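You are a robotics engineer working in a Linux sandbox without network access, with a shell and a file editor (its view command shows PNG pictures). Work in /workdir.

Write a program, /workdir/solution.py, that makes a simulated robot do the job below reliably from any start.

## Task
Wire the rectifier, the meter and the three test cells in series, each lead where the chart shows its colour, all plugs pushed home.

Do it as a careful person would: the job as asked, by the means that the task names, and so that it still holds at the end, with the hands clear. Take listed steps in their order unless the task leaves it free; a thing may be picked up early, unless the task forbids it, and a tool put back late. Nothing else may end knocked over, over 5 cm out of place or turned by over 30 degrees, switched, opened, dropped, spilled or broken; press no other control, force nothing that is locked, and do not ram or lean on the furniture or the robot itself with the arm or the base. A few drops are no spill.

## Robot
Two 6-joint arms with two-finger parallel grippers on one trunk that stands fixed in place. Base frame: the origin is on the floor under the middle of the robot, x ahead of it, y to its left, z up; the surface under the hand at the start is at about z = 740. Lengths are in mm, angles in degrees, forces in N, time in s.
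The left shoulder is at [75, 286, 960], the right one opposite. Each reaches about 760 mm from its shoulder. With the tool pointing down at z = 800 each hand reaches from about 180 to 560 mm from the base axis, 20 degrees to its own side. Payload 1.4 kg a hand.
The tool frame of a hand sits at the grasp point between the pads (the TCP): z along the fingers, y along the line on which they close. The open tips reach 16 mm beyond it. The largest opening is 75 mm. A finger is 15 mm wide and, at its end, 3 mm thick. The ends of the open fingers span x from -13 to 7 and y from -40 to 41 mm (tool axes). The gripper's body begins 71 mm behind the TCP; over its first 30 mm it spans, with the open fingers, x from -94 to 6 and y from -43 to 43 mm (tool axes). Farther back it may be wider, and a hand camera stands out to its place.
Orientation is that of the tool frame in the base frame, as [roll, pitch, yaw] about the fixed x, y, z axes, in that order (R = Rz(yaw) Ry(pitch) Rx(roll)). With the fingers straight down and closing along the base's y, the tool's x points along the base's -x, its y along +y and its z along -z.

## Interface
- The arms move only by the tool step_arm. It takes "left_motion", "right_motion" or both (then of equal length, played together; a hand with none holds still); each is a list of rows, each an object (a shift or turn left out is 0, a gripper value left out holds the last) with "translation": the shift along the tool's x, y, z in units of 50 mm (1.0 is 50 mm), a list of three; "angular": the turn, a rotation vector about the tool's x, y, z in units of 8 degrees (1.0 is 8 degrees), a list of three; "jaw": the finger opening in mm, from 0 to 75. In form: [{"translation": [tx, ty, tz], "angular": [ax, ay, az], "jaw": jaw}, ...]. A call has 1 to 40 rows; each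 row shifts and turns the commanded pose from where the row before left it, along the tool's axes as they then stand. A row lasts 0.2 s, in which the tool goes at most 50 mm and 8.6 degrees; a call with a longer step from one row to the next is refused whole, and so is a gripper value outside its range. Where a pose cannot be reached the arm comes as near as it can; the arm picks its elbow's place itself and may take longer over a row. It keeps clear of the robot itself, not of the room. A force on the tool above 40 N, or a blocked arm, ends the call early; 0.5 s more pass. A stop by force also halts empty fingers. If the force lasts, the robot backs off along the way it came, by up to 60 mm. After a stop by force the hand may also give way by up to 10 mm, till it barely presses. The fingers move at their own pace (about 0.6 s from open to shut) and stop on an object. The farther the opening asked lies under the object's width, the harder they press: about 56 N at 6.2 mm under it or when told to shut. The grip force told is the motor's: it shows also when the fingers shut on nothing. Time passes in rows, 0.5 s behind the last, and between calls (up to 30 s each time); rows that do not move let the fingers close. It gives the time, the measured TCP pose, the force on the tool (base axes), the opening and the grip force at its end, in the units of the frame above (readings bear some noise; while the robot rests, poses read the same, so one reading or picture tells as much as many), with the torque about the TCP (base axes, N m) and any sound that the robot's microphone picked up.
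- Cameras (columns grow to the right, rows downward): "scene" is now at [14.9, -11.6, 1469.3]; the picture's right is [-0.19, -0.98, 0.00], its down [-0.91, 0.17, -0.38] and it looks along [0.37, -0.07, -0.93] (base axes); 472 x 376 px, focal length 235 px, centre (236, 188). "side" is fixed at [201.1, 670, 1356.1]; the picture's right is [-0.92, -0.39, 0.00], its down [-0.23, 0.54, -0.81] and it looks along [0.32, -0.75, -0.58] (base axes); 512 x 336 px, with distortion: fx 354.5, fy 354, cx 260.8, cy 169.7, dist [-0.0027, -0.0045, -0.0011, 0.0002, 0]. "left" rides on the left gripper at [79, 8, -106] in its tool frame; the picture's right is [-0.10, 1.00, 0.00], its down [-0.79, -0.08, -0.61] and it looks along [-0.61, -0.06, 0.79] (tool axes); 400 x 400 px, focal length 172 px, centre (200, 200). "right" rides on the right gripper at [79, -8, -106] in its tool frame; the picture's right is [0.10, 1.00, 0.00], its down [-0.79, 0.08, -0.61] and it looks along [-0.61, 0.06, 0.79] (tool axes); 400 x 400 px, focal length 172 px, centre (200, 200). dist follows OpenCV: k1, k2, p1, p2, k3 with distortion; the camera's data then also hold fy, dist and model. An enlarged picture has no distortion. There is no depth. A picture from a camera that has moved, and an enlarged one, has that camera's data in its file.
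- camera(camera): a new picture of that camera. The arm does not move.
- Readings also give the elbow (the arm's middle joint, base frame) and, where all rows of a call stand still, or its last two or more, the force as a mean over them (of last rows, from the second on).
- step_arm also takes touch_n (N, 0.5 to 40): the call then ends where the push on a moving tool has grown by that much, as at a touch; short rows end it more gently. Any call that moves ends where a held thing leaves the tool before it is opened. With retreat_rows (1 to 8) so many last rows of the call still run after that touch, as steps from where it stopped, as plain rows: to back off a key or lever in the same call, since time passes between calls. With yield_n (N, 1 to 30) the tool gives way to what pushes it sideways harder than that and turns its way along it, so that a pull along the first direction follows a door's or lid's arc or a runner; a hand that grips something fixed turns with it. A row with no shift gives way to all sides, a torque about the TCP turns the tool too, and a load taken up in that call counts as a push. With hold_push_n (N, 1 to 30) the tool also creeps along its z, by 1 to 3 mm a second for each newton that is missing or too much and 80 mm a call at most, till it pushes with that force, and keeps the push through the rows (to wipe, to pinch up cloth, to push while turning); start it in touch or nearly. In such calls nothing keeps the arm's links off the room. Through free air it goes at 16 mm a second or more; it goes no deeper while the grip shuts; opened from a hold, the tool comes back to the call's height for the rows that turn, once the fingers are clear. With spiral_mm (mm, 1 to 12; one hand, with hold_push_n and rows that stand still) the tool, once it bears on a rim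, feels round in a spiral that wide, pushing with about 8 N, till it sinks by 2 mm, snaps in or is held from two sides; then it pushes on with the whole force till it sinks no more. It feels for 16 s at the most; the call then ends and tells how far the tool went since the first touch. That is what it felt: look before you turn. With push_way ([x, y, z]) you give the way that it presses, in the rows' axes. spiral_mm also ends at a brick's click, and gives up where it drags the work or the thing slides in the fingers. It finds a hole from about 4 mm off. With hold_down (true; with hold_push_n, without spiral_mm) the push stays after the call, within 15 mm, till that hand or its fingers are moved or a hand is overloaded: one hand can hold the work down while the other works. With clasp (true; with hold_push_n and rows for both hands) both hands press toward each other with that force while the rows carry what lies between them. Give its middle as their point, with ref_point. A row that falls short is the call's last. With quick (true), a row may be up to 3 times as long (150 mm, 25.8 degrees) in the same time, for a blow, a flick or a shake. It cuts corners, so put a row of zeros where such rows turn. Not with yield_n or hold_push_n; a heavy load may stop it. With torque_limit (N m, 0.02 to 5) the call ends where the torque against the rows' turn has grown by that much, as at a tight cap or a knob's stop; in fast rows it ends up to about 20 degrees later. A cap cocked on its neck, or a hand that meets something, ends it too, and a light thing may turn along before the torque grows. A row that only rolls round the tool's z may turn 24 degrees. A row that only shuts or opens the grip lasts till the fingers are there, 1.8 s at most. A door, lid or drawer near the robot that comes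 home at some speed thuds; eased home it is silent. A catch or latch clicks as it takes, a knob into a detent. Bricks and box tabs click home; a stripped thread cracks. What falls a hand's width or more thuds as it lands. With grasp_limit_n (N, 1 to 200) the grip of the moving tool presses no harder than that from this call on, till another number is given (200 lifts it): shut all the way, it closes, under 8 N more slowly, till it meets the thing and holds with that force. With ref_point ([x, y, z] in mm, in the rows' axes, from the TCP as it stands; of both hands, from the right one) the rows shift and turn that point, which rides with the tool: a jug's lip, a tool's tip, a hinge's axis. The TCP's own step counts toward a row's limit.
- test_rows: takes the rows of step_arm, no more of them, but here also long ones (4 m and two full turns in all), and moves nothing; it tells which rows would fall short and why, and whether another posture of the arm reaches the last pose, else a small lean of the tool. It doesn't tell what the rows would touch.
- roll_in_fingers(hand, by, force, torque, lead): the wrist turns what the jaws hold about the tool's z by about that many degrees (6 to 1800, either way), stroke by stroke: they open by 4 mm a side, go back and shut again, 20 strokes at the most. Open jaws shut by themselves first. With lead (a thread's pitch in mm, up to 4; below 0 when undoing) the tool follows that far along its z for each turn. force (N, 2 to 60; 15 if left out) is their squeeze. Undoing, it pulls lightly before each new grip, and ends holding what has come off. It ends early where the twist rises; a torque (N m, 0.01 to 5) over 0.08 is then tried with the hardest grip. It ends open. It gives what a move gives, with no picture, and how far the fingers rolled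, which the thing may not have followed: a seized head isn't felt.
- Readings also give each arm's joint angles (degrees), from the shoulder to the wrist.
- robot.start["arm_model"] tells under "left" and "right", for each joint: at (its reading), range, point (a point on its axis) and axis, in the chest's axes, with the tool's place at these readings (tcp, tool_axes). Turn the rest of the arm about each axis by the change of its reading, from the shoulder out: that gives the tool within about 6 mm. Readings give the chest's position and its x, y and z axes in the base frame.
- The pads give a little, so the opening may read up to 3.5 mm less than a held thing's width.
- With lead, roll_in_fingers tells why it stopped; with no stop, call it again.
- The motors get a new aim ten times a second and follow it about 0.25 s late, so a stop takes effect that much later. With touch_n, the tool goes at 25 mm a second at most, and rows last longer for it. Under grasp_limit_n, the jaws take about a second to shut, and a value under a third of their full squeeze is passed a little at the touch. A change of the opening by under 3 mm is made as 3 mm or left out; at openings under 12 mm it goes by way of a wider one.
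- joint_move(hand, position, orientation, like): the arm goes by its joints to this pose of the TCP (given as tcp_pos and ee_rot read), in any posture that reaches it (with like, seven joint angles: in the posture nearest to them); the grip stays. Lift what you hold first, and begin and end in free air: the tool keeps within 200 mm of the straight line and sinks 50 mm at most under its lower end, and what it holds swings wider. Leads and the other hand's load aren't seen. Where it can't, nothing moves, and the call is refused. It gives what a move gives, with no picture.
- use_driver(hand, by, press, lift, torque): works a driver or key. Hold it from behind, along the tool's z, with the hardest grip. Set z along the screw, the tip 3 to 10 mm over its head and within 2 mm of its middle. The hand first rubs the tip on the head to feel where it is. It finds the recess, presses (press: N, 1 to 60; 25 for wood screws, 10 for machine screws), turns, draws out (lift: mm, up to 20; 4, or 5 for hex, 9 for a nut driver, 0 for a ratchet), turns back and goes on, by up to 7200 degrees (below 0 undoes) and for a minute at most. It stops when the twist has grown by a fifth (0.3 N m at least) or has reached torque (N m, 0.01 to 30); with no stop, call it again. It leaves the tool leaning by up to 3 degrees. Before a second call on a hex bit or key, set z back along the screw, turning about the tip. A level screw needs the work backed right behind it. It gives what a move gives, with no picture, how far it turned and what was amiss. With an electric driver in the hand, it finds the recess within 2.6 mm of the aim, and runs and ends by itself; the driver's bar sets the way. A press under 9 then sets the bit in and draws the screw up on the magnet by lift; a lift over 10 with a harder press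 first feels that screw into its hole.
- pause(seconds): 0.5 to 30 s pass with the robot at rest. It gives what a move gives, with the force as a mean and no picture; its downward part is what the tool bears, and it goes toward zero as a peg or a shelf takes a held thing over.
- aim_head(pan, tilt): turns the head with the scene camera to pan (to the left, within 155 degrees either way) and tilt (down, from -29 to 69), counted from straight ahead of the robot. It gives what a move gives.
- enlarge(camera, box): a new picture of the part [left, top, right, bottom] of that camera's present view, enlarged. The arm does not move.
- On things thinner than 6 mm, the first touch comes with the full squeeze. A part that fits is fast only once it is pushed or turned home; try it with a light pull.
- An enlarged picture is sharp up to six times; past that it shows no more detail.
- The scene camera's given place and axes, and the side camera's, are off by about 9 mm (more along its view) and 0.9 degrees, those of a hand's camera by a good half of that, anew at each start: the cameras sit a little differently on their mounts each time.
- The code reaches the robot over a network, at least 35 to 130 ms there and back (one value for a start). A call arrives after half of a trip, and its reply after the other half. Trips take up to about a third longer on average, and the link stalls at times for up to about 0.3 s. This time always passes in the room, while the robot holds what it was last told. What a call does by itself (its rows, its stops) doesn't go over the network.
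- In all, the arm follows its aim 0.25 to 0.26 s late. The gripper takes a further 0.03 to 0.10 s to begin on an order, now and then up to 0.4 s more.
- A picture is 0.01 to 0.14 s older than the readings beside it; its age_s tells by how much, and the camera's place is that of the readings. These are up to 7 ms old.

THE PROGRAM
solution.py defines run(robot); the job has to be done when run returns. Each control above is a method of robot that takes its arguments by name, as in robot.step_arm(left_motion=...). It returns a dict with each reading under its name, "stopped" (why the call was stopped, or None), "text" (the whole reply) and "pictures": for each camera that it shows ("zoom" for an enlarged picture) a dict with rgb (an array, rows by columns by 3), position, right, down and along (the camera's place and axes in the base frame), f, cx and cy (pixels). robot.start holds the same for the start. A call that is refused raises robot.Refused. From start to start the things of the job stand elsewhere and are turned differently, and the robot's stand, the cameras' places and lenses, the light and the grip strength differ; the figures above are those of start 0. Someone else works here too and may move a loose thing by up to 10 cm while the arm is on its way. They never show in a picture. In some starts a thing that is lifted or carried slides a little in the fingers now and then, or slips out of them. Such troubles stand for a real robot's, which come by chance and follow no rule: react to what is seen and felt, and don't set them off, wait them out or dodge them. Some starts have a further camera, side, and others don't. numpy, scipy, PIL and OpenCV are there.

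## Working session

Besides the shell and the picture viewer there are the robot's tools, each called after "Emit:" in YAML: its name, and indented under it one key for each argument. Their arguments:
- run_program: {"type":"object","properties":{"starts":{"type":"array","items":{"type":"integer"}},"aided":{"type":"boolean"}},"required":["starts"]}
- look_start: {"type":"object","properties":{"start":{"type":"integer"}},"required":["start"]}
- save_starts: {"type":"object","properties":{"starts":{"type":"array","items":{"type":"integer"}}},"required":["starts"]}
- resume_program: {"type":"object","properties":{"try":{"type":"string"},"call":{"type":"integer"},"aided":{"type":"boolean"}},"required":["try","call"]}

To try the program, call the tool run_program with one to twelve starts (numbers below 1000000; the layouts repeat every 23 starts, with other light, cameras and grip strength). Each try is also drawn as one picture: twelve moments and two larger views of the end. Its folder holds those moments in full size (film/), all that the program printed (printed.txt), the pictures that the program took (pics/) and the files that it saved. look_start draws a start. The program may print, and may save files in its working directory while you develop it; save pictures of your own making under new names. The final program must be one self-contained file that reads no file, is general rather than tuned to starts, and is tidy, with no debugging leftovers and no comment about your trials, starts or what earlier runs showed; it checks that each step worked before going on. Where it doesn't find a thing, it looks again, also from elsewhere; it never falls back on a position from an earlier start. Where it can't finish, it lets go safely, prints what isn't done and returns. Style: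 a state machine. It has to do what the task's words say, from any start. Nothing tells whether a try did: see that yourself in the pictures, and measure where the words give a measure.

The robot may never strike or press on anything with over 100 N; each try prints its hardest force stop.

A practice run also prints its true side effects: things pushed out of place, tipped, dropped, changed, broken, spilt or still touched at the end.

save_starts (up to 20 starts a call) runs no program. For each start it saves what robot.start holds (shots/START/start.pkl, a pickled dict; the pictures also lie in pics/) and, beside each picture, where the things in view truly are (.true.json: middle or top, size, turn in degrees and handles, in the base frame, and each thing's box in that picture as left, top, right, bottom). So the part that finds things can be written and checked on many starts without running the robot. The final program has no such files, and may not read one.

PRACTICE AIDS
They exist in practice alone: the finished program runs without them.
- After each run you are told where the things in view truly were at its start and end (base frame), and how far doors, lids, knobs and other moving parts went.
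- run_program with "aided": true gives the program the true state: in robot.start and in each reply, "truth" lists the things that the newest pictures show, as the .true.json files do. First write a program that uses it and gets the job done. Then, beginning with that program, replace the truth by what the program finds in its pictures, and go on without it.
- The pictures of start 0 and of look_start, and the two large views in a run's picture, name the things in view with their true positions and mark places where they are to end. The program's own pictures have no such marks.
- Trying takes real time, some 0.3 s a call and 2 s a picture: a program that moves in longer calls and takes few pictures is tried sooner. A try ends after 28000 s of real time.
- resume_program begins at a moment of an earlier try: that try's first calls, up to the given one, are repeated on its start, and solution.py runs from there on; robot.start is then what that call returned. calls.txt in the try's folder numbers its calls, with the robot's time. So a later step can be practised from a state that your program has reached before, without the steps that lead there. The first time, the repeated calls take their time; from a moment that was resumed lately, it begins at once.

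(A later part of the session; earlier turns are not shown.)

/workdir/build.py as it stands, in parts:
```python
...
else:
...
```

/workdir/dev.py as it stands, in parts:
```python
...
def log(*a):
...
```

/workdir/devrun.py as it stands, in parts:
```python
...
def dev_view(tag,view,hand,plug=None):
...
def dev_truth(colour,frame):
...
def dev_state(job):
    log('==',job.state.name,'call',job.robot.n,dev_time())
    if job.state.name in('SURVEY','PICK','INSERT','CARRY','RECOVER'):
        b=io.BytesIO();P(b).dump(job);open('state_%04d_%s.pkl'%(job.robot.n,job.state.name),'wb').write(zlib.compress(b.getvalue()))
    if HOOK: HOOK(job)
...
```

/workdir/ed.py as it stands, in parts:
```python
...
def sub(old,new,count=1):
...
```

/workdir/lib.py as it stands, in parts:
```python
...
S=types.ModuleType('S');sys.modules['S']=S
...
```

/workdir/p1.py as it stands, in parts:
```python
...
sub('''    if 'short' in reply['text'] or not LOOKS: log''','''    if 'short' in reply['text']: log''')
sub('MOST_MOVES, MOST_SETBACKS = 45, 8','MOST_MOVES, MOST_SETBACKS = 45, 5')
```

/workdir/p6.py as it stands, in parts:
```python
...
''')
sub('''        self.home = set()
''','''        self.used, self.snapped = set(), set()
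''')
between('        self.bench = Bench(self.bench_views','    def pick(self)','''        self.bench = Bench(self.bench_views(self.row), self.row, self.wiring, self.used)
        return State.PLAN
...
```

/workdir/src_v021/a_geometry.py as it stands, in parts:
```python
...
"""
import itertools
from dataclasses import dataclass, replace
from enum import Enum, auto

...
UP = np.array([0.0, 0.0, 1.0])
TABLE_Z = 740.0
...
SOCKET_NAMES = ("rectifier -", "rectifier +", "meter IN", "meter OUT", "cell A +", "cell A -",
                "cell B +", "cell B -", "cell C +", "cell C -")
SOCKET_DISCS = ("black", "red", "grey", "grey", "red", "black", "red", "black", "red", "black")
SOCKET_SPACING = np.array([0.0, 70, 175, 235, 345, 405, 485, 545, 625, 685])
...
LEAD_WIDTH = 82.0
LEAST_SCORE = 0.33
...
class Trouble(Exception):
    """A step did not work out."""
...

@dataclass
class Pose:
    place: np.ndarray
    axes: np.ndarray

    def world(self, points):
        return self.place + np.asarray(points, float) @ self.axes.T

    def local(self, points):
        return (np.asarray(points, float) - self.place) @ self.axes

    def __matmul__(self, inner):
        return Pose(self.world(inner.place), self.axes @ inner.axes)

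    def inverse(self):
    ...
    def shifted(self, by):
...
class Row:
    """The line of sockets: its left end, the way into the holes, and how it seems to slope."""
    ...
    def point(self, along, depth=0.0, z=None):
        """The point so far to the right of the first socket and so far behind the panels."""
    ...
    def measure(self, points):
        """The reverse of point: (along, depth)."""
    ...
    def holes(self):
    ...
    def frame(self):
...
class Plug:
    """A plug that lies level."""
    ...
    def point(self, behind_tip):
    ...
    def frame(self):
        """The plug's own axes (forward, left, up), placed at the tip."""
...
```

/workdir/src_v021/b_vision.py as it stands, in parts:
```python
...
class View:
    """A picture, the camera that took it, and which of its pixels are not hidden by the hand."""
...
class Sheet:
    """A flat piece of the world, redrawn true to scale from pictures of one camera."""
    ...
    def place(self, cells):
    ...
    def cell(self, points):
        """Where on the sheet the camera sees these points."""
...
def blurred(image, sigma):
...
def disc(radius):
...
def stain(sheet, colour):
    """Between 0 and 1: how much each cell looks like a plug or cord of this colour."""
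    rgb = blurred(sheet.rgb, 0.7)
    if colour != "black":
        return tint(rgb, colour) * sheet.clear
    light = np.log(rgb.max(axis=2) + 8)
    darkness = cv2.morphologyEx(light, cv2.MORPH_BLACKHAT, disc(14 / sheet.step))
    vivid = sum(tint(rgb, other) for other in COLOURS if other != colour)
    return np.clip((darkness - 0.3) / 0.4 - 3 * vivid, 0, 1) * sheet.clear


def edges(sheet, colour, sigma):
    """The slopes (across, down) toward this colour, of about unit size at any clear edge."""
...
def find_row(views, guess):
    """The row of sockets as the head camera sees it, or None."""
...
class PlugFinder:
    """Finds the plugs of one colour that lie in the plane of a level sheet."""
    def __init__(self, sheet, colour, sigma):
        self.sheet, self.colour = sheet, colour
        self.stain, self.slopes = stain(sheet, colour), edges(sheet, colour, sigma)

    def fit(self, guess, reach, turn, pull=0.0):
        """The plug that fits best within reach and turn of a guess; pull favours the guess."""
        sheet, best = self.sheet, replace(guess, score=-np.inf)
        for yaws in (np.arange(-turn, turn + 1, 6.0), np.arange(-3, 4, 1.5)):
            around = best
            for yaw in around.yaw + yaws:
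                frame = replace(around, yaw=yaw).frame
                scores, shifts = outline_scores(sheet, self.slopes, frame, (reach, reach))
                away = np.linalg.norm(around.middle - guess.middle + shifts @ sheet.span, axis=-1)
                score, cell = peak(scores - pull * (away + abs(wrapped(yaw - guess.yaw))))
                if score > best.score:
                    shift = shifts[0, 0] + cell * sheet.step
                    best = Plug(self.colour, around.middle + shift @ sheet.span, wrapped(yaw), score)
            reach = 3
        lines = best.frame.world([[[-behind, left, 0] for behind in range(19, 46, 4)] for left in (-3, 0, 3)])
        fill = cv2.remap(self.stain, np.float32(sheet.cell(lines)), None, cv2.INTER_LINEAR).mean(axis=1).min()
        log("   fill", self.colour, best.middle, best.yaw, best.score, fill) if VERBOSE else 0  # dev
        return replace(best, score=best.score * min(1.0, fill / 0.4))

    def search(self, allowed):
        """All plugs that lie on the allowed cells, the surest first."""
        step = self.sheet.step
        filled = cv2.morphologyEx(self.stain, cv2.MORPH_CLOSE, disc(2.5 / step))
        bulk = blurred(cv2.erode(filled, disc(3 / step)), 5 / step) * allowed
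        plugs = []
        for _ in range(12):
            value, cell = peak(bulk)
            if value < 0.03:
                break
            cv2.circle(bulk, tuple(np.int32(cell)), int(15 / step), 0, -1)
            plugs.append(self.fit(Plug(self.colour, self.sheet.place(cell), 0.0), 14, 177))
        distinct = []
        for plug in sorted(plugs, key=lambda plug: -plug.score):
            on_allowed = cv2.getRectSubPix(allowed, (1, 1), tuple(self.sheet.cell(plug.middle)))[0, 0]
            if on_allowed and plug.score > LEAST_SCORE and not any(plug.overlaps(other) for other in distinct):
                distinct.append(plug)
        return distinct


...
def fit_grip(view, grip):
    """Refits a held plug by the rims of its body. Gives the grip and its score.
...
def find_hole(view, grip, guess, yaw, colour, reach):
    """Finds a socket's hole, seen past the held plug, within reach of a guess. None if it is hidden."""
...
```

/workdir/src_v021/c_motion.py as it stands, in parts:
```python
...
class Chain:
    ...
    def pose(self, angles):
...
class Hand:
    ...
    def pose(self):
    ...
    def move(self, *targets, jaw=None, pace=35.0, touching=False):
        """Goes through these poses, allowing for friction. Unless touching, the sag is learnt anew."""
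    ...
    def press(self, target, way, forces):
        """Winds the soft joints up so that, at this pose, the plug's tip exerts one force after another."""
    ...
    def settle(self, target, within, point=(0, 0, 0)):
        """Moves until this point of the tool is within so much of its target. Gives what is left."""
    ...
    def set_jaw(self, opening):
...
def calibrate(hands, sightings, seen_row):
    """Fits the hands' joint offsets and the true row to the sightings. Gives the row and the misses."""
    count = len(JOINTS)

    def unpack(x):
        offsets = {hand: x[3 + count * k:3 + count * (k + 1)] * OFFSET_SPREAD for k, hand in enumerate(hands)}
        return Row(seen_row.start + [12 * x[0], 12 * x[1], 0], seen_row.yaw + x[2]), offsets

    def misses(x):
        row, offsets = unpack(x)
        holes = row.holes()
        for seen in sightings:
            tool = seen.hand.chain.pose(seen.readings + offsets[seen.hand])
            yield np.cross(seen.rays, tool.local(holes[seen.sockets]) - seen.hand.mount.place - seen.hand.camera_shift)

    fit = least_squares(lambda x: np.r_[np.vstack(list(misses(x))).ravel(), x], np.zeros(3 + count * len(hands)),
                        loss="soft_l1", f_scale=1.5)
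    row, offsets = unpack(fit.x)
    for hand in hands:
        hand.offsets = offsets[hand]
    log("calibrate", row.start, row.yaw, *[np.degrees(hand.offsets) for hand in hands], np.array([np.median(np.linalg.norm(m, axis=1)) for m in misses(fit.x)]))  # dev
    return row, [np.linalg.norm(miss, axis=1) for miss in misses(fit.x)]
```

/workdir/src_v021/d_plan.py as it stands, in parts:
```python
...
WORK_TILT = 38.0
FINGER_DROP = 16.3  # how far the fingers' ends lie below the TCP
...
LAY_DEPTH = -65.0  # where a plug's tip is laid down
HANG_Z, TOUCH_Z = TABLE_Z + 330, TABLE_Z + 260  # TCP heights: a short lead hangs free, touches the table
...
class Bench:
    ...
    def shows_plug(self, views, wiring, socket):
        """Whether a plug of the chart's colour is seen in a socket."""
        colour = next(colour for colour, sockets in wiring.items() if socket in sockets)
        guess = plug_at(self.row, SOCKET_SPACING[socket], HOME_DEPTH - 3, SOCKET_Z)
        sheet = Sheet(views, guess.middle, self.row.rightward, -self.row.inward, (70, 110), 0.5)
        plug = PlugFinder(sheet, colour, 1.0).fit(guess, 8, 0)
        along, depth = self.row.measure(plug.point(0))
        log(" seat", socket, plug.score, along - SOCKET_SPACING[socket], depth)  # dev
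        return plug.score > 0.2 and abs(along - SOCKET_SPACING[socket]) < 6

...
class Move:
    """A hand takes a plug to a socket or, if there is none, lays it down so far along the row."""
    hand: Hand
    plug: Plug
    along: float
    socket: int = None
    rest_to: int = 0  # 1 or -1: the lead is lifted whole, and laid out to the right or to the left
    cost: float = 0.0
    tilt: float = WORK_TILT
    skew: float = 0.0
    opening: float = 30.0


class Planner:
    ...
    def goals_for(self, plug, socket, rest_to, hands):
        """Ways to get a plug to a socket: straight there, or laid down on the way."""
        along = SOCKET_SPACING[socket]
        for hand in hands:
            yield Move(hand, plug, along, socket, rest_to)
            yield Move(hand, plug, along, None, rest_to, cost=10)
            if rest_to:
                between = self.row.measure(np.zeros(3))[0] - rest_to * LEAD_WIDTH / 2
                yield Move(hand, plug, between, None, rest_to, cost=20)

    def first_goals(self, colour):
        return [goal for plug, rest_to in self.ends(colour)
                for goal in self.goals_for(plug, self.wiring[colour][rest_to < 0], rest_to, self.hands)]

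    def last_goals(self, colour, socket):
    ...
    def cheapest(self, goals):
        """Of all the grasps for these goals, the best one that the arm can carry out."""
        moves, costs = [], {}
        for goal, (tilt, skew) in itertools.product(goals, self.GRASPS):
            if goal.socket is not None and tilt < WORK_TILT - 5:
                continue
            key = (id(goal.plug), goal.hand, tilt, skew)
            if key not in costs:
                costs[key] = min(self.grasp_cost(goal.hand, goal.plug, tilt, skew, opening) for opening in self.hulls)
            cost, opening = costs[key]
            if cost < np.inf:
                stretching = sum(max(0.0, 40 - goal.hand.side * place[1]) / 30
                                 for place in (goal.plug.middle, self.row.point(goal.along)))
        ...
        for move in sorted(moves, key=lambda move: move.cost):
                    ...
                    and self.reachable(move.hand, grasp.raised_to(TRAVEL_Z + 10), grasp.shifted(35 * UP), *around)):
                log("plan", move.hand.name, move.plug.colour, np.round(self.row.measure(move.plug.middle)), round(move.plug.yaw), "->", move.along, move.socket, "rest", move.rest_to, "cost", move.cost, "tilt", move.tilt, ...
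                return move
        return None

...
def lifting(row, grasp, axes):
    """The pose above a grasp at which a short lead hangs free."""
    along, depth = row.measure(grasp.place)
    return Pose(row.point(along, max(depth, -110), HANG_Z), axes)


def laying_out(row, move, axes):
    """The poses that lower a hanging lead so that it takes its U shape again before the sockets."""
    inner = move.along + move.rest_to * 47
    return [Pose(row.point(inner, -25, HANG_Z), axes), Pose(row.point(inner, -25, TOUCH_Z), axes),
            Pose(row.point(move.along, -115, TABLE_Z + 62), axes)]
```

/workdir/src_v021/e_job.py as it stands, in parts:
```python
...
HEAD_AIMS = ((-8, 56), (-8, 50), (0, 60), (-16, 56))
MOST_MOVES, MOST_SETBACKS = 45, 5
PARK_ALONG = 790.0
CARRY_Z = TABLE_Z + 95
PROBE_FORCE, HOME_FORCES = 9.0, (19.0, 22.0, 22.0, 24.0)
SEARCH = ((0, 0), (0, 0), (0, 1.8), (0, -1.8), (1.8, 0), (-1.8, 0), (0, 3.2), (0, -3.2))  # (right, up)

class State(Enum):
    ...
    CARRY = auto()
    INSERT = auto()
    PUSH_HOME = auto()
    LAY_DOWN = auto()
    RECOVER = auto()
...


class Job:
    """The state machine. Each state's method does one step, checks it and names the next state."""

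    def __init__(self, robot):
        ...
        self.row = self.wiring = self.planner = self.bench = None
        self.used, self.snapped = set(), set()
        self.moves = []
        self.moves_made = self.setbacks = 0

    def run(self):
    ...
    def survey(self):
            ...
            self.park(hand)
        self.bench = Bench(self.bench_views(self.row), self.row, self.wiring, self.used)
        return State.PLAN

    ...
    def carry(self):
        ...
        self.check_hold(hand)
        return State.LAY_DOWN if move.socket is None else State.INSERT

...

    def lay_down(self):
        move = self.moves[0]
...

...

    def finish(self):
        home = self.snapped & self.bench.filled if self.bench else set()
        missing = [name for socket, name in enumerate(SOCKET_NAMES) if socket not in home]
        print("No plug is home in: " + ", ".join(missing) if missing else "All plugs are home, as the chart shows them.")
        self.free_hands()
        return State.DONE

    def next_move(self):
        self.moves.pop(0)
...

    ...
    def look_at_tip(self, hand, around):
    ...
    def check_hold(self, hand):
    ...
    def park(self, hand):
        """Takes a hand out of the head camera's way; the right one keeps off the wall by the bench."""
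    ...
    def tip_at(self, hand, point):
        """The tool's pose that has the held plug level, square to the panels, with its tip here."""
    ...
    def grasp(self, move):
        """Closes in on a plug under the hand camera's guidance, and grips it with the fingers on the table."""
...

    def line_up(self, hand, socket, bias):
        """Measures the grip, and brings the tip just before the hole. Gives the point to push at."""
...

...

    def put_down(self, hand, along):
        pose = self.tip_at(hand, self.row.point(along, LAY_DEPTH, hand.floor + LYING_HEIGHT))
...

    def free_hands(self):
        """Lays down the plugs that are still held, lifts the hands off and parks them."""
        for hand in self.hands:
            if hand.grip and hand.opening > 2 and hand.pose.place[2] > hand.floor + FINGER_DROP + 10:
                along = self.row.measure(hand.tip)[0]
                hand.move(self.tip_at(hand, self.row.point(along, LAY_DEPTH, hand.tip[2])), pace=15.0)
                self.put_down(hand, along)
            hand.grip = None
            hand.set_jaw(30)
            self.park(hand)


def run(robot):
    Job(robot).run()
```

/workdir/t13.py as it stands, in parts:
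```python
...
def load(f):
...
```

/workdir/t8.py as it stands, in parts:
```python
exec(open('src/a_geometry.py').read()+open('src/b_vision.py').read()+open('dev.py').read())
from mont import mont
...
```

```bash
cd /workdir && cat > t14.py <<'E'
# builds benches.pkl: (name, views(3), row, truth plugs) for first surveys
from lib import *
import json,os
from PIL import Image
out=[]
def pic(f):
    d=json.load(open(f));d['rgb']=np.array(Image.open(f[:-4]+'png').convert('RGB'));return d
def align(pics):
    views=[S.View(p) for p in pics]
    row=S.find_row(views,S.Row(np.array([520.,260,780]),0.))
    if row is None: return None
    true=S.Row(row.start+S.UP*(780-row.start[2]),0.)
    return (true.frame()@row.frame().inverse()),true
for d in sorted(glob.glob('runs/014_*'))+sorted(glob.glob('runs/012_*')):
    L,am,T=pickle.load(open(d+'/log.pkl','rb'));pics=[L[i][3] for i in (1,2,3)]
    c,row=align(pics);out.append((d[5:],pics,(c.place,c.axes),row.start,T))
for d in sorted(glob.glob('runs/018_*')+glob.glob('runs/021_*')):
    fs=[f for f in sorted(glob.glob(d+'/pics/*_zoom.json')) if json.load(open(f))['position'][2]>1400]
    T=pickle.load(open(d+'/dump.pkl','rb'))[2]
    c,row=align([pic(f) for f in fs[:3]])
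    for k in range(7,len(fs)-2,3): out.append((d[5:]+'_%d'%k,[pic(f) for f in fs[k:k+3]],(c.place,c.axes),row.start,T if k==7 else None))
pickle.dump(out,open('benches.pkl','wb'));print(len(out),sum(o[4] is not None for o in out))
E
python3 t14.py; cat > t15.py <<'E'
from lib import *
B=pickle.load(open('benches.pkl','rb'))
def bench(b):
    views=[S.View(p) for p in b[1]]
    for v in views: v.camera=S.Pose(*b[2])@v.camera
    row=S.Row(b[3],0.)
    return views,row,S.Sheet(views,row.point(350,-147,745.5),row.rightward,-row.inward,(1210,342),1.0)
if __name__=='__main__':
  tiles=[]
  for b in B:
    if b[4] is None: continue
    views,row,sheet=bench(b);F=S.PlugFinder(sheet,'black',1.0);o=[]
    for t in b[4]:
        if t['name']!='black plug': continue
        g=S.Plug('black',np.array(t['centre'])+[0,0,-.5],t['yaw']+90)
        F2=S.PlugFinder(sheet,'black',1.0);F2.stain[:]=1;p=F2.fit(g,26,6);q=F.fit(p,3,0)
        o.append('%.2f->%.2f'%(p.score,q.score))
        c=tuple(sheet.cell(p.middle));im=cv2.getRectSubPix(sheet.rgb,(70,70),c);st=cv2.getRectSubPix(F.stain.astype(np.float32),(70,70),c)
        tiles.append(cv2.resize(np.vstack([im,np.dstack([st*255]*3)]),None,fx=1.6,fy=1.6))
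    print(b[0],o,end=' | ')
  while len(tiles)%14: tiles.append(tiles[0]*0)
  cv2.imwrite('v/a.png',np.vstack([np.hstack(tiles[k:k+14]) for k in range(0,len(tiles),14)])[...,::-1])
E
python3 t15.py
```

```text
111 26
014_start100 ['0.86->0.86', '0.85->0.85'] | 014_start101 ['0.87->0.59', '0.89->0.89'] | 014_start102 ['0.88->0.88', '0.85->0.85'] | 014_start103 ['0.82->0.82', '0.86->0.55'] | 014_start104 ['0.84->0.84', '0.89->0.56'] | 014_start105 ['0.86->0.86', '0.86->0.86'] | 014_start106 ['0.87->0.87', '0.90->0.90'] | 014_start107 ['0.85->0.86', '0.88->0.88'] | 014_start108 ['0.84->0.84', '0.86->0.86'] | 014_start109 ['0.85->0.85', '0.87->0.87'] | 014_start110 ['0.82->0.83', '0.88->0.88'] | 014_start111 ['0.86->0.86', '0.90->0.90'] | 012_start17 ['0.84->0.84', '0.87->0.87'] | 012_start20 ['0.85->0.85', '0.87->0.87'] | 012_start22 ['0.85->0.85', '0.87->0.87'] | 012_start3 ['0.86->0.86', '0.87->0.87'] | 012_start5 ['0.85->0.85', '0.84->0.84'] | 012_start9 ['0.85->0.85', '0.89->0.89'] | 018_start0_7 ['0.88->0.88', '0.87->0.29'] | 018_start1_7 ['0.85->0.86', '0.89->0.79'] | 018_start3_7 ['0.88->0.88', '0.87->0.88'] | 018_start9_7 ['0.85->0.85', '0.89->0.88'] | 021_start0_7 ['0.87->0.88', '0.87->0.29'] | 021_start1_7 ['0.86->0.86', '0.89->0.71'] | 021_start3_7 ['0.87->0.87', '0.88->0.88'] | 021_start9_7 ['0.86->0.85', '0.88->0.88'] | [ WARN:0@12.509] global loadsave.cpp:1063 imwrite_ Unsupported depth image for selected encoder is fallbacked to CV_8U.
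```

View /workdir/v/a.png

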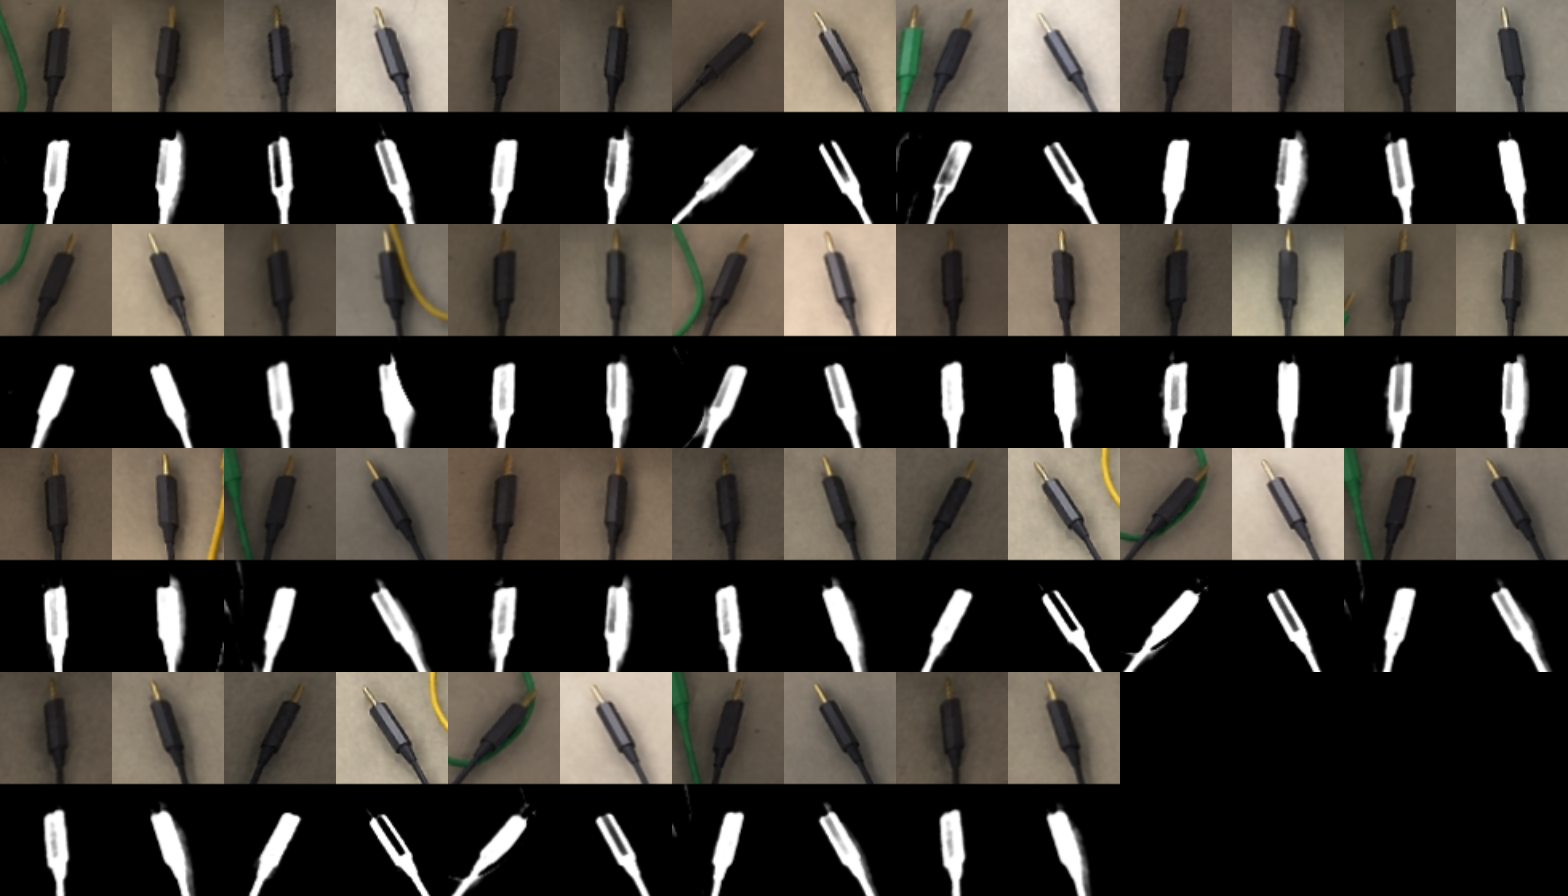

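```bash
cd /workdir && cat ed.py; cat > p7.py <<'E'
from ed import *
f='src/b_vision.py'
s=open(f).read()
def R(a,b):
    global s
    assert s.count(a)==1,(s.count(a),a)
    s=s.replace(a,b)
R('''        self.stain, self.slopes = stain(sheet, colour), edges(sheet, colour, sigma)
''','''        self.stain = cv2.morphologyEx(stain(sheet, colour), cv2.MORPH_CLOSE, disc(3 / sheet.step))  # bridges sheen
        self.slopes = edges(sheet, colour, sigma)
''')
R('''        filled = cv2.morphologyEx(self.stain, cv2.MORPH_CLOSE, disc(2.5 / step))
        bulk = blurred(cv2.erode(filled, disc(3 / step)), 5 / step) * allowed
''','''        bulk = blurred(cv2.erode(self.stain, disc(3 / step)), 5 / step) * allowed
''')
R('''    light = np.log(rgb.max(axis=2) + 8)
    darkness = cv2.morphologyEx(light, cv2.MORPH_BLACKHAT''','''    darkness = cv2.morphologyEx(np.log(rgb[..., 0] + 8), cv2.MORPH_BLACKHAT''')
open(f,'w').write(s)
E
python3 p7.py; python3 build.py; cat > t16.py <<'E'
from t15 import *
import multiprocessing as mp
def one(b):
    views,row,sheet=bench(b);al,dp=row.measure(sheet.place(np.stack(np.meshgrid(np.arange(sheet.rgb.shape[1]),np.arange(sheet.rgb.shape[0])),-1)))
    allowed=((dp<-6)&(dp>-288)&(al>-235)&(al<935)).astype(np.uint8);o=[];hi=[]
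    for c in S.COLOURS:
        for k,p in enumerate(S.PlugFinder(sheet,c,1.0).search(allowed)):
            if p.score<.72 or k>1: o.append('%s%d %.2f(%d,%d,%d)'%(c[:3],k,p.score,*row.measure(p.middle),p.yaw))
            else: hi.append(p.score)
    return b[0],len(hi),o
if __name__=='__main__':
  for n,h,o in mp.Pool(2).map(one,B):
    if o or (n[-2:]=='_7' or n[:3] in('014','012')) and h!=10: print(n,h,*o)
E
time python3 t16.py
```

```text
import glob
def sub(old,new,count=1):
    hits=[f for f in glob.glob('src/*.py')+['devrun.py','dev.py'] if old in open(f).read()]
    assert len(hits)==1,(hits,old)
    t=open(hits[0]).read();assert count is None or t.count(old)==count,(t.count(old),old)
    open(hits[0],'w').write(t.replace(old,new))
def between(a,b,new):
    hits=[f for f in glob.glob('src/*.py') if a in open(f).read()]
    assert len(hits)==1,(hits,a)
    t=open(hits[0]).read();i=t.index(a);j=t.index(b,i+len(a)) if b else len(t)
    open(hits[0],'w').write(t[:i]+new+t[j:])
1527 lines
014_start100 10 bla2 0.37(919,-127,163)
014_start101 10 bla2 0.35(547,-268,-78)
014_start102 10 bla2 0.44(925,-179,163)
014_start104 8 gre0 0.70(564,-168,-7) gre1 0.69(643,-176,-7) bla2 0.67(858,-23,-24) bla3 0.59(861,-71,136)
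014_start105 10 bla2 0.47(-22,-94,-7) bla3 0.45(932,-176,159)
014_start106 10 bla2 0.58(908,-85,-24)
014_start107 10 bla2 0.38(917,-173,165)
014_start108 10 bla2 0.50(423,-261,-69) bla3 0.39(912,-170,162)
014_start109 10 bla2 0.46(70,-239,88) bla3 0.41(870,-17,-178)
014_start111 10 bla2 0.56(595,-234,-73)
012_start17 9 red1 0.70(218,-79,-12) bla2 0.67(42,-236,-105) bla3 0.64(68,-240,87)
012_start5 10 bla2 0.55(243,-253,87) bla3 0.43(110,-108,-24)
018_start0_13 10 bla2 0.34(12,-8,-94)
018_start1_10 2 gre0 0.72(392,-69,24)
018_start1_13 2 gre0 0.69(393,-66,22)
018_start1_31 8 gre0 0.71(392,-69,24)
018_start1_34 7 gre0 0.71(392,-69,24)
018_start1_37 6 yel1 0.72(-159,-87,0) gre0 0.71(392,-69,24)
018_start1_40 6 gre0 0.71(392,-69,24)
018_start1_43 6 gre0 0.72(392,-69,24)
018_start1_46 6 gre0 0.71(392,-69,24)
018_start1_49 5 gre0 0.72(392,-69,24)
018_start1_52 4 gre0 0.72(392,-69,24)
018_start9_10 6 bla2 0.47(-20,-193,15)
018_start9_13 6 bla2 0.60(-20,-192,18)
018_start9_19 10 bla2 0.61(-20,-192,18)
021_start0_13 9 gre1 0.72(381,-72,24)
021_start0_34 4 bla2 0.33(222,-15,12)
021_start0_40 2 bla2 0.34(36,-8,-93)
021_start0_43 0 bla0 0.46(-2,-9,97) bla1 0.37(36,-8,-93)
021_start1_10 7 gre1 0.62(681,-139,7)
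021_start1_13 7 gre1 0.62(681,-139,7)
021_start1_16 7 bla0 0.70(208,-147,87) bla1 0.49(173,-144,-93) bla2 0.46(284,-159,81)
021_start1_19 6 bla0 0.69(208,-147,87) bla1 0.50(173,-144,-93) bla2 0.34(283,-160,87)
021_start1_22 5 bla0 0.70(208,-147,87) bla1 0.47(173,-144,-93) bla2 0.35(283,-160,87)
021_start1_25 4 bla0 0.69(208,-147,87) bla1 0.52(173,-144,-91)
021_start1_28 3 yel1 0.70(-137,-88,-1) bla0 0.67(279,-166,87) bla1 0.63(174,-154,-94) bla2 0.47(236,-159,81)
021_start1_31 2 yel1 0.70(-137,-88,-1)
021_start1_34 1 yel1 0.70(-137,-88,-1)
021_start3_16 7 bla0 0.53(108,-194,60)
021_start3_19 6 bla0 0.54(108,-194,61)
021_start3_22 5 bla0 0.54(108,-194,61)
021_start3_25 4 bla0 0.57(109,-194,60)
021_start9_10 10 bla2 0.45(-20,-193,15)
021_start9_16 8 bla2 0.46(-19,-193,15)
021_start9_25 6 bla2 0.53(-20,-193,16)
real	4m17.866s
user	8m4.997s
sys	0m2.585s
```

```bash
cd /workdir && cat > p8.py <<'E'
from ed import *
sub('''    darkness = cv2.morphologyEx(np.log(rgb[..., 0] + 8), cv2.MORPH_BLACKHAT''','''    darkness = cv2.morphologyEx(np.log(rgb.max(axis=2) + 8), cv2.MORPH_BLACKHAT''')
sub('''        self.stain = cv2.morphologyEx(stain(sheet, colour), cv2.MORPH_CLOSE, disc(3 / sheet.step))  # bridges sheen
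        self.slopes = edges(sheet, colour, sigma)
''','''        self.stain, self.slopes = stain(sheet, colour), edges(sheet, colour, sigma)
''')
sub('''        bulk = blurred(cv2.erode(self.stain, disc(3 / step)), 5 / step) * allowed
''','''        filled = cv2.morphologyEx(self.stain, cv2.MORPH_CLOSE, disc(3 / step))
        bulk = blurred(cv2.erode(filled, disc(3 / step)), 5 / step) * allowed
''')
sub('''for behind in range(19, 46, 4)] for left in (-3, 0, 3)])
        fill = cv2.remap(self.stain, np.float32(sheet.cell(lines)), None, cv2.INTER_LINEAR).mean(axis=1).min()
''','''for behind in range(19, 46, 4)] for left in range(-4, 5)])
        stripes = cv2.remap(self.stain, np.float32(sheet.cell(lines)), None, cv2.INTER_LINEAR).mean(axis=1)
        fill = min(stripes[:4].mean(), stripes[5:].mean())  # the top's sheen may blank the middle
''')
sub('min(1.0, fill / 0.4)','min(1.0, fill / 0.55)')
E
python3 p8.py; python3 build.py; sed -i 's/for c in S.COLOURS:/for c in (sys.argv[1:] or S.COLOURS):/; s/ and h!=10/ and h!=2*len(sys.argv[1:] or S.COLOURS)/' t16.py; time python3 t16.py black
```

```text
1528 lines
014_start100 2 bla2 0.39(166,-240,82)
014_start101 1 bla1 0.58(671,-67,6)
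014_start104 2 bla2 0.60(858,-22,-22) bla3 0.58(862,-68,-45)
014_start105 2 bla2 0.40(-22,-94,-7)
014_start106 2 bla2 0.43(908,-85,-25) bla3 0.38(916,-34,177)
014_start108 2 bla2 0.34(425,-260,-69)
014_start109 2 bla2 0.44(870,-17,-178) bla3 0.34(70,-239,88)
014_start111 2 bla2 0.47(595,-234,-72)
012_start17 2 bla2 0.58(43,-236,-105) bla3 0.53(68,-240,87)
012_start5 2 bla2 0.55(243,-253,87)
018_start0_13 1 bla1 0.72(28,-193,33)
018_start9_13 2 bla2 0.53(-20,-192,18)
018_start9_19 2 bla2 0.51(-20,-192,18)
018_start9_25 2 bla2 0.37(371,-54,-180)
018_start9_28 2 bla2 0.38(371,-54,-180)
018_start9_31 2 bla2 0.44(371,-54,-180)
018_start9_34 2 bla2 0.40(371,-54,-180)
021_start1_16 0 bla0 0.50(208,-147,87) bla1 0.38(284,-159,81) bla2 0.33(173,-144,-93)
021_start1_19 0 bla0 0.49(208,-147,87) bla1 0.34(173,-144,-93) bla2 0.33(283,-160,87)
021_start1_22 0 bla0 0.51(208,-147,87) bla1 0.33(283,-160,87)
021_start1_25 0 bla0 0.50(208,-147,87) bla1 0.36(173,-144,-91)
021_start1_28 0 bla0 0.51(174,-154,-94) bla1 0.49(279,-166,87) bla2 0.34(236,-159,81)
021_start3_16 0 bla0 0.41(108,-194,60)
021_start3_19 0 bla0 0.42(108,-194,61)
021_start3_22 0 bla0 0.41(108,-194,61)
021_start3_25 0 bla0 0.43(109,-194,60)
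021_start9_10 2 bla2 0.39(-20,-193,15)
021_start9_16 2 bla2 0.39(-19,-193,15)
021_start9_25 2 bla2 0.45(-20,-193,16)
real	1m38.140s
user	3m4.656s
sys	0m2.299s
```

```bash
cd /workdir && cat > t17.py <<'E'
from t15 import *
import multiprocessing as mp
def one(b):
    views,row,sheet=bench(b);al,dp=row.measure(sheet.place(np.stack(np.meshgrid(np.arange(sheet.rgb.shape[1]),np.arange(sheet.rgb.shape[0])),-1)))
    allowed=((dp<-6)&(dp>-288)&(al>-235)&(al<935)).astype(np.uint8);o=[]
    L=np.log(sheet.rgb+8);Y=(L[...,:2].min(2)-L[...,2]).astype(np.float32)
    for p in S.PlugFinder(sheet,'black',1.0).search(allowed):
        g=cv2.remap(Y,np.float32(sheet.cell(p.frame.world([[[-b,l,0] for b in range(3,13,2)] for l in (-6,-1,0,1,6)]))),None,1).mean(1)
        o.append((round(float(p.score),2),round(float(g[1:4].max()-min(g[0],g[4])),2)))
    return o
if __name__=='__main__':
  r=sum(mp.Pool(2).map(one,[b for b in B if b[4] is not None or b[0][-3:] in('_13','_16','_28')]),[])
  print('true',sorted(x[1] for x in r if x[0]>.7));print('weak',sorted(x for x in r if x[0]<=.7))
E
time python3 t17.py
```

```text
true [0.07, 0.08, 0.08, 0.08, 0.09, 0.09, 0.1, 0.12, 0.12, 0.13, 0.13, 0.14, 0.14, 0.14, 0.14, 0.15, 0.22, 0.23, 0.23, 0.24, 0.24, 0.24, 0.24, 0.24, 0.24, 0.24, 0.25, 0.25, 0.25, 0.25, 0.25, 0.26, 0.26, 0.27, 0.27, 0.27, 0.27, 0.27, 0.27, 0.29, 0.29, 0.29, 0.29, 0.29, 0.29, 0.29, 0.3, 0.3, 0.3, 0.3, 0.3, 0.3, 0.31, 0.31, 0.31, 0.31, 0.31, 0.32, 0.32, 0.32, 0.33, 0.33, 0.33, 0.33, 0.34, 0.34, 0.34, 0.34, 0.34, 0.34, 0.35, 0.35, 0.35, 0.35, 0.36, 0.36, 0.36, 0.36, 0.38, 0.38, 0.71]
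weak [(0.33, 0.03), (0.34, 0.02), (0.34, 0.03), (0.34, 0.09), (0.38, -0.0), (0.38, 0.02), (0.38, 0.03), (0.39, 0.01), (0.39, 0.14), (0.4, 0.12), (0.41, 0.09), (0.43, -0.0), (0.44, 0.02), (0.47, 0.11), (0.49, 0.09), (0.5, 0.04), (0.51, 0.04), (0.53, 0.02), (0.53, 0.18), (0.55, -0.06), (0.58, 0.02), (0.58, 0.24), (0.58, 0.79), (0.6, 0.01)]
real	0m44.269s
user	1m22.273s
sys	0m1.409s
```

```bash
cd /workdir && cat > p9.py <<'E'
from ed import *
# planner: lay-out set-back
sub('''    cost: float = 0.0
    tilt: float = WORK_TILT
''','''    cost: float = 0.0
    short_by: float = 0.0  # how much nearer to the robot it is laid out, to stay in reach
    tilt: float = WORK_TILT
''')
sub('''        for hand in hands:
            yield Move(hand, plug, along, socket, rest_to)
            yield Move(hand, plug, along, None, rest_to, cost=10)
            if rest_to:
                between = self.row.measure(np.zeros(3))[0] - rest_to * LEAD_WIDTH / 2
                yield Move(hand, plug, between, None, rest_to, cost=20)
''','''        between = self.row.measure(np.zeros(3))[0] - rest_to * LEAD_WIDTH / 2
        for hand, short_by in itertools.product(hands, (0, 20, 45) if rest_to else (0,)):
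            yield Move(hand, plug, along, socket, rest_to, short_by / 5, short_by)
            yield Move(hand, plug, along, None, rest_to, 12 + short_by / 5, short_by)
            if rest_to:
                yield Move(hand, plug, between, None, rest_to, 24 + short_by / 5, short_by)
''')
between('''    """The pose above a grasp at which a short lead hangs free."""''',None,'''    """The pose above a grasp at which a short lead hangs free."""
    return Pose(row.point(row.measure(grasp.place)[0], -105, HANG_Z), axes)


def laying_out(row, move, axes):
    """The poses that lower a hanging lead so that it takes its U shape again before the sockets."""
    inner = move.along + move.rest_to * 47
    return [Pose(row.point(inner, -25 - 2 * move.short_by, HANG_Z), axes),
            Pose(row.point(inner, -25 - move.short_by, TOUCH_Z), axes),
            Pose(row.point(move.along, -115 - move.short_by / 2, TABLE_Z + 62), axes)]
''')
sub('''"rest", move.rest_to,''','''"rest", move.rest_to, move.short_by,''')
sub('fit(guess, 8, 0)','fit(guess, 9, 0)')
sub('abs(along - SOCKET_SPACING[socket]) < 6','abs(along - SOCKET_SPACING[socket]) < 8')
sub('return plug.score > 0.2 and','return plug.score > LEAST_SCORE and')
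# job
sub('''PROBE_FORCE, HOME_FORCES = 9.0, (19.0, 22.0, 22.0, 24.0)
''','''PROBE_FORCES, HOME_FORCES = (3, 6, 10, 10, 10, 7, 4), (21.0, 23.0, 23.0, 24.0)
FIRST_TOUCH = 2.5  # how deep the pin seems to be when it first bears on a socket
''')
sub('''    INSERT = auto()
    PUSH_HOME = auto()
''','''    LINE_UP = auto()
    FEEL_IN = auto()
    PUSH_HOME = auto()
    DRAW_OUT = auto()
    LET_GO = auto()
''')
sub('''        self.used, self.snapped = set(), set()
        self.moves = []
''','''        self.home = set()
        self.moves = []
        self.attempt = None
''')
sub('self.wiring, self.used)','self.wiring, self.home)')
sub('''class Job:
''','''@dataclass
class Attempt:
    """A held plug on its way into a socket."""
    hand: Hand
    socket: int
    hole: np.ndarray
    tries: int = 0
    aim: np.ndarray = None  # where the pin is pushed: the hole, or a little beside it
    touch: np.ndarray = None  # where its tip was when it first bore on the socket


class Job:
''')
between('''        return State.LAY_DOWN if move.socket is None else State.INSERT''','''    def lay_down(self):''','''        if move.socket is None:
            return State.LAY_DOWN
        self.attempt = Attempt(hand, move.socket, self.row.holes()[move.socket])
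        return State.LINE_UP

    def line_up(self):
        """Measures how the plug sits in the fingers, and brings its pin just before the hole."""
        attempt, hand, inward = self.attempt, self.attempt.hand, self.row.inward
        if attempt.tries == len(SEARCH):
            raise Trouble(f"the {hand.grip.colour} plug does not go into {SOCKET_NAMES[attempt.socket]}")
        bias = np.array(SEARCH[attempt.tries]) @ [self.row.rightward, UP]
        attempt.tries += 1
        hand.settle(self.tip_at(hand, attempt.hole - 20 * inward - 12 * UP), 2.0, hand.grip.tip)
        self.check_hold(hand)
        view = self.look_at_tip(hand, 34)
        dev_view("grip", view, hand)  # dev
        grip, score = fit_grip(view, hand.grip)
        log(" fit_grip", hand.grip.frame.local(grip.tip), "tilt", hand.grip.tilt, grip.tilt, "score", score, dev_truth(grip.colour, view.tool @ grip.frame))  # dev
        if score < 0.4 or not 30 < grip.tilt < 48:
            raise Trouble(f"the {grip.colour} plug sits badly in the fingers")
        hand.grip = grip
        for reach in (8, 3, 2, 2):
            seen = find_hole(view, grip, attempt.hole, self.row.yaw, SOCKET_DISCS[attempt.socket], reach)
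            log(" hole", None if seen is None else seen - attempt.hole, "tip", hand.tip - attempt.hole, dev_truth(grip.colour, view.tool @ grip.frame))  # dev
            attempt.hole = attempt.hole if seen is None else seen
            attempt.aim = attempt.hole + bias
            if np.linalg.norm(np.cross(attempt.aim - hand.tip, inward)) < 1.0:
                break
            hand.settle(self.tip_at(hand, attempt.aim - 10 * inward), 0.9, grip.tip)
            view = self.look_at_tip(hand, 20)
            dev_view("near", view, hand)  # dev
        return State.FEEL_IN

    def feel_in(self):
        """Touches the socket and pushes lightly: a pin that has found the hole sinks in."""
        attempt, hand, inward = self.attempt, self.attempt.hand, self.row.inward
        hand.heard_snap = False
        attempt.touch = attempt.aim
        hand.move(self.tip_at(hand, attempt.aim + 6 * inward), pace=2.5, touching=True)
        log(" approach", hand.tip - attempt.aim)  # dev
        attempt.touch = attempt.aim + self.sunk() * inward
        hand.press(self.tip_at(hand, attempt.touch + 5 * inward), inward, PROBE_FORCES)
        log(" probe", hand.tip - attempt.touch, hand.opening)  # dev
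        return State.PUSH_HOME if self.sunk() > 4.2 or hand.heard_snap else State.DRAW_OUT

    def push_home(self):
        """Pushes firmly till the plug snaps in; if it is slow to, with a new grip."""
        hand, inward = self.attempt.hand, self.row.inward
        seat = hand.pose.shifted(4 * inward)
        for pushes, force in enumerate(HOME_FORCES):
            if hand.heard_snap or pushes and self.sunk() < 6:
                break
            if pushes > 1:
                self.grip_anew(hand)
            hand.press(seat, inward, np.r_[np.linspace(8, force, 4), force, np.linspace(force, 0, 6)])
            log(" push", force, hand.tip - self.attempt.touch, hand.opening, hand.heard_snap)  # dev
        return State.LET_GO if hand.heard_snap else State.DRAW_OUT

    def draw_out(self):
        """Draws the pin back for a new try. A plug that holds fast is home after all."""
        attempt, inward = self.attempt, self.row.inward
        if not self.comes_out():
            return State.LET_GO
        attempt.hole = attempt.hole + np.clip((attempt.touch - attempt.aim) @ inward - FIRST_TOUCH, -6, 3) * inward
        attempt.touch = None
        return State.LINE_UP

    def let_go(self):
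        self.leave_in_socket()
        return self.next_move()

''')
between('''    def finish(self):''','''    def next_move(self):''','''    def finish(self):
        self.free_hands()
        home = self.bench.filled if self.bench else set()
        missing = [name for socket, name in enumerate(SOCKET_NAMES) if socket not in home]
        print("No plug is home in: " + ", ".join(missing) if missing else "All plugs are home, as the chart shows them.")
        return State.DONE

''')
between('''    def line_up(self, hand, socket, bias):''','''    def put_down(self''','''    def sunk(self):
        """How far the held plug has gone in since it touched the socket."""
        return (self.attempt.hand.tip - self.attempt.touch) @ self.row.inward

    def comes_out(self):
        """Pulls the held plug straight back, lightly. False if it holds fast."""
        hand, inward, touch = self.attempt.hand, self.row.inward, self.attempt.touch
        hand.move(self.tip_at(hand, touch + self.sunk() * inward), pace=8.0, touching=True)
        for back in (11, 20):
            hand.move(self.tip_at(hand, touch - back * inward), pace=5.0, touching=True)
            log(" back", hand.tip - touch)  # dev
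            if self.sunk() < -4:
                return True
        return False

    def grip_anew(self, hand):
        """Takes a plug that stands in a socket farther back, in case the hand meets a device."""
        tip = hand.tip
        hand.set_jaw(16)
        hand.move(hand.pose.shifted(-5 * self.row.inward), pace=5.0, touching=True)
        hand.set_jaw(0)
        hand.grip.tip = hand.grip.tip + (tip - hand.tip) @ self.row.inward * hand.grip.frame.axes[:, 0]
        self.check_hold(hand)

    def leave_in_socket(self):
        """Takes the load off a plug that is home, opens the fingers and draws them out backward."""
        hand = self.attempt.hand
        self.home.add(self.attempt.socket)
        self.attempt = hand.grip = None
        hand.move(hand.pose.shifted(-1 * self.row.inward), pace=8.0, touching=True)
        hand.set_jaw(26)
        here = hand.pose
        hand.move(here.shifted(-45 * here.axes[:, 2]), pace=15.0)

''')
between('''    def free_hands(self):''','''def run(robot):''','''    def free_hands(self):
        """Lays down the plugs that are still held, lifts the hands off and parks them."""
        attempt = self.attempt
        if attempt and attempt.touch is not None and attempt.hand.opening > 2:
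            with suppress(Trouble):
                if attempt.hand.heard_snap or not self.comes_out():
                    self.leave_in_socket()
                attempt.touch = None
            if attempt.touch is not None:
                attempt.hand.grip = None
        self.attempt = None
        for hand in self.hands:
            if hand.grip and hand.opening > 2 and hand.pose.place[2] > hand.floor + FINGER_DROP + 10:
                with suppress(Trouble):
                    along = self.row.measure(hand.tip)[0]
                    hand.move(self.tip_at(hand, self.row.point(along, LAY_DEPTH, hand.tip[2])), pace=15.0)
                    self.put_down(hand, along)
            hand.grip = None
            hand.set_jaw(30)
        for hand in self.hands:
            with suppress(Trouble):
                self.park(hand)


''')
sub('import itertools\n','import itertools\nfrom contextlib import suppress\n')
sub("'INSERT','CARRY'","'LINE_UP','CARRY'")
sub('MOST_MOVES, MOST_SETBACKS = 45, 5','MOST_MOVES, MOST_SETBACKS = 45, 8')
E
python3 p9.py && python3 build.py
```

```text
1573 lines
```

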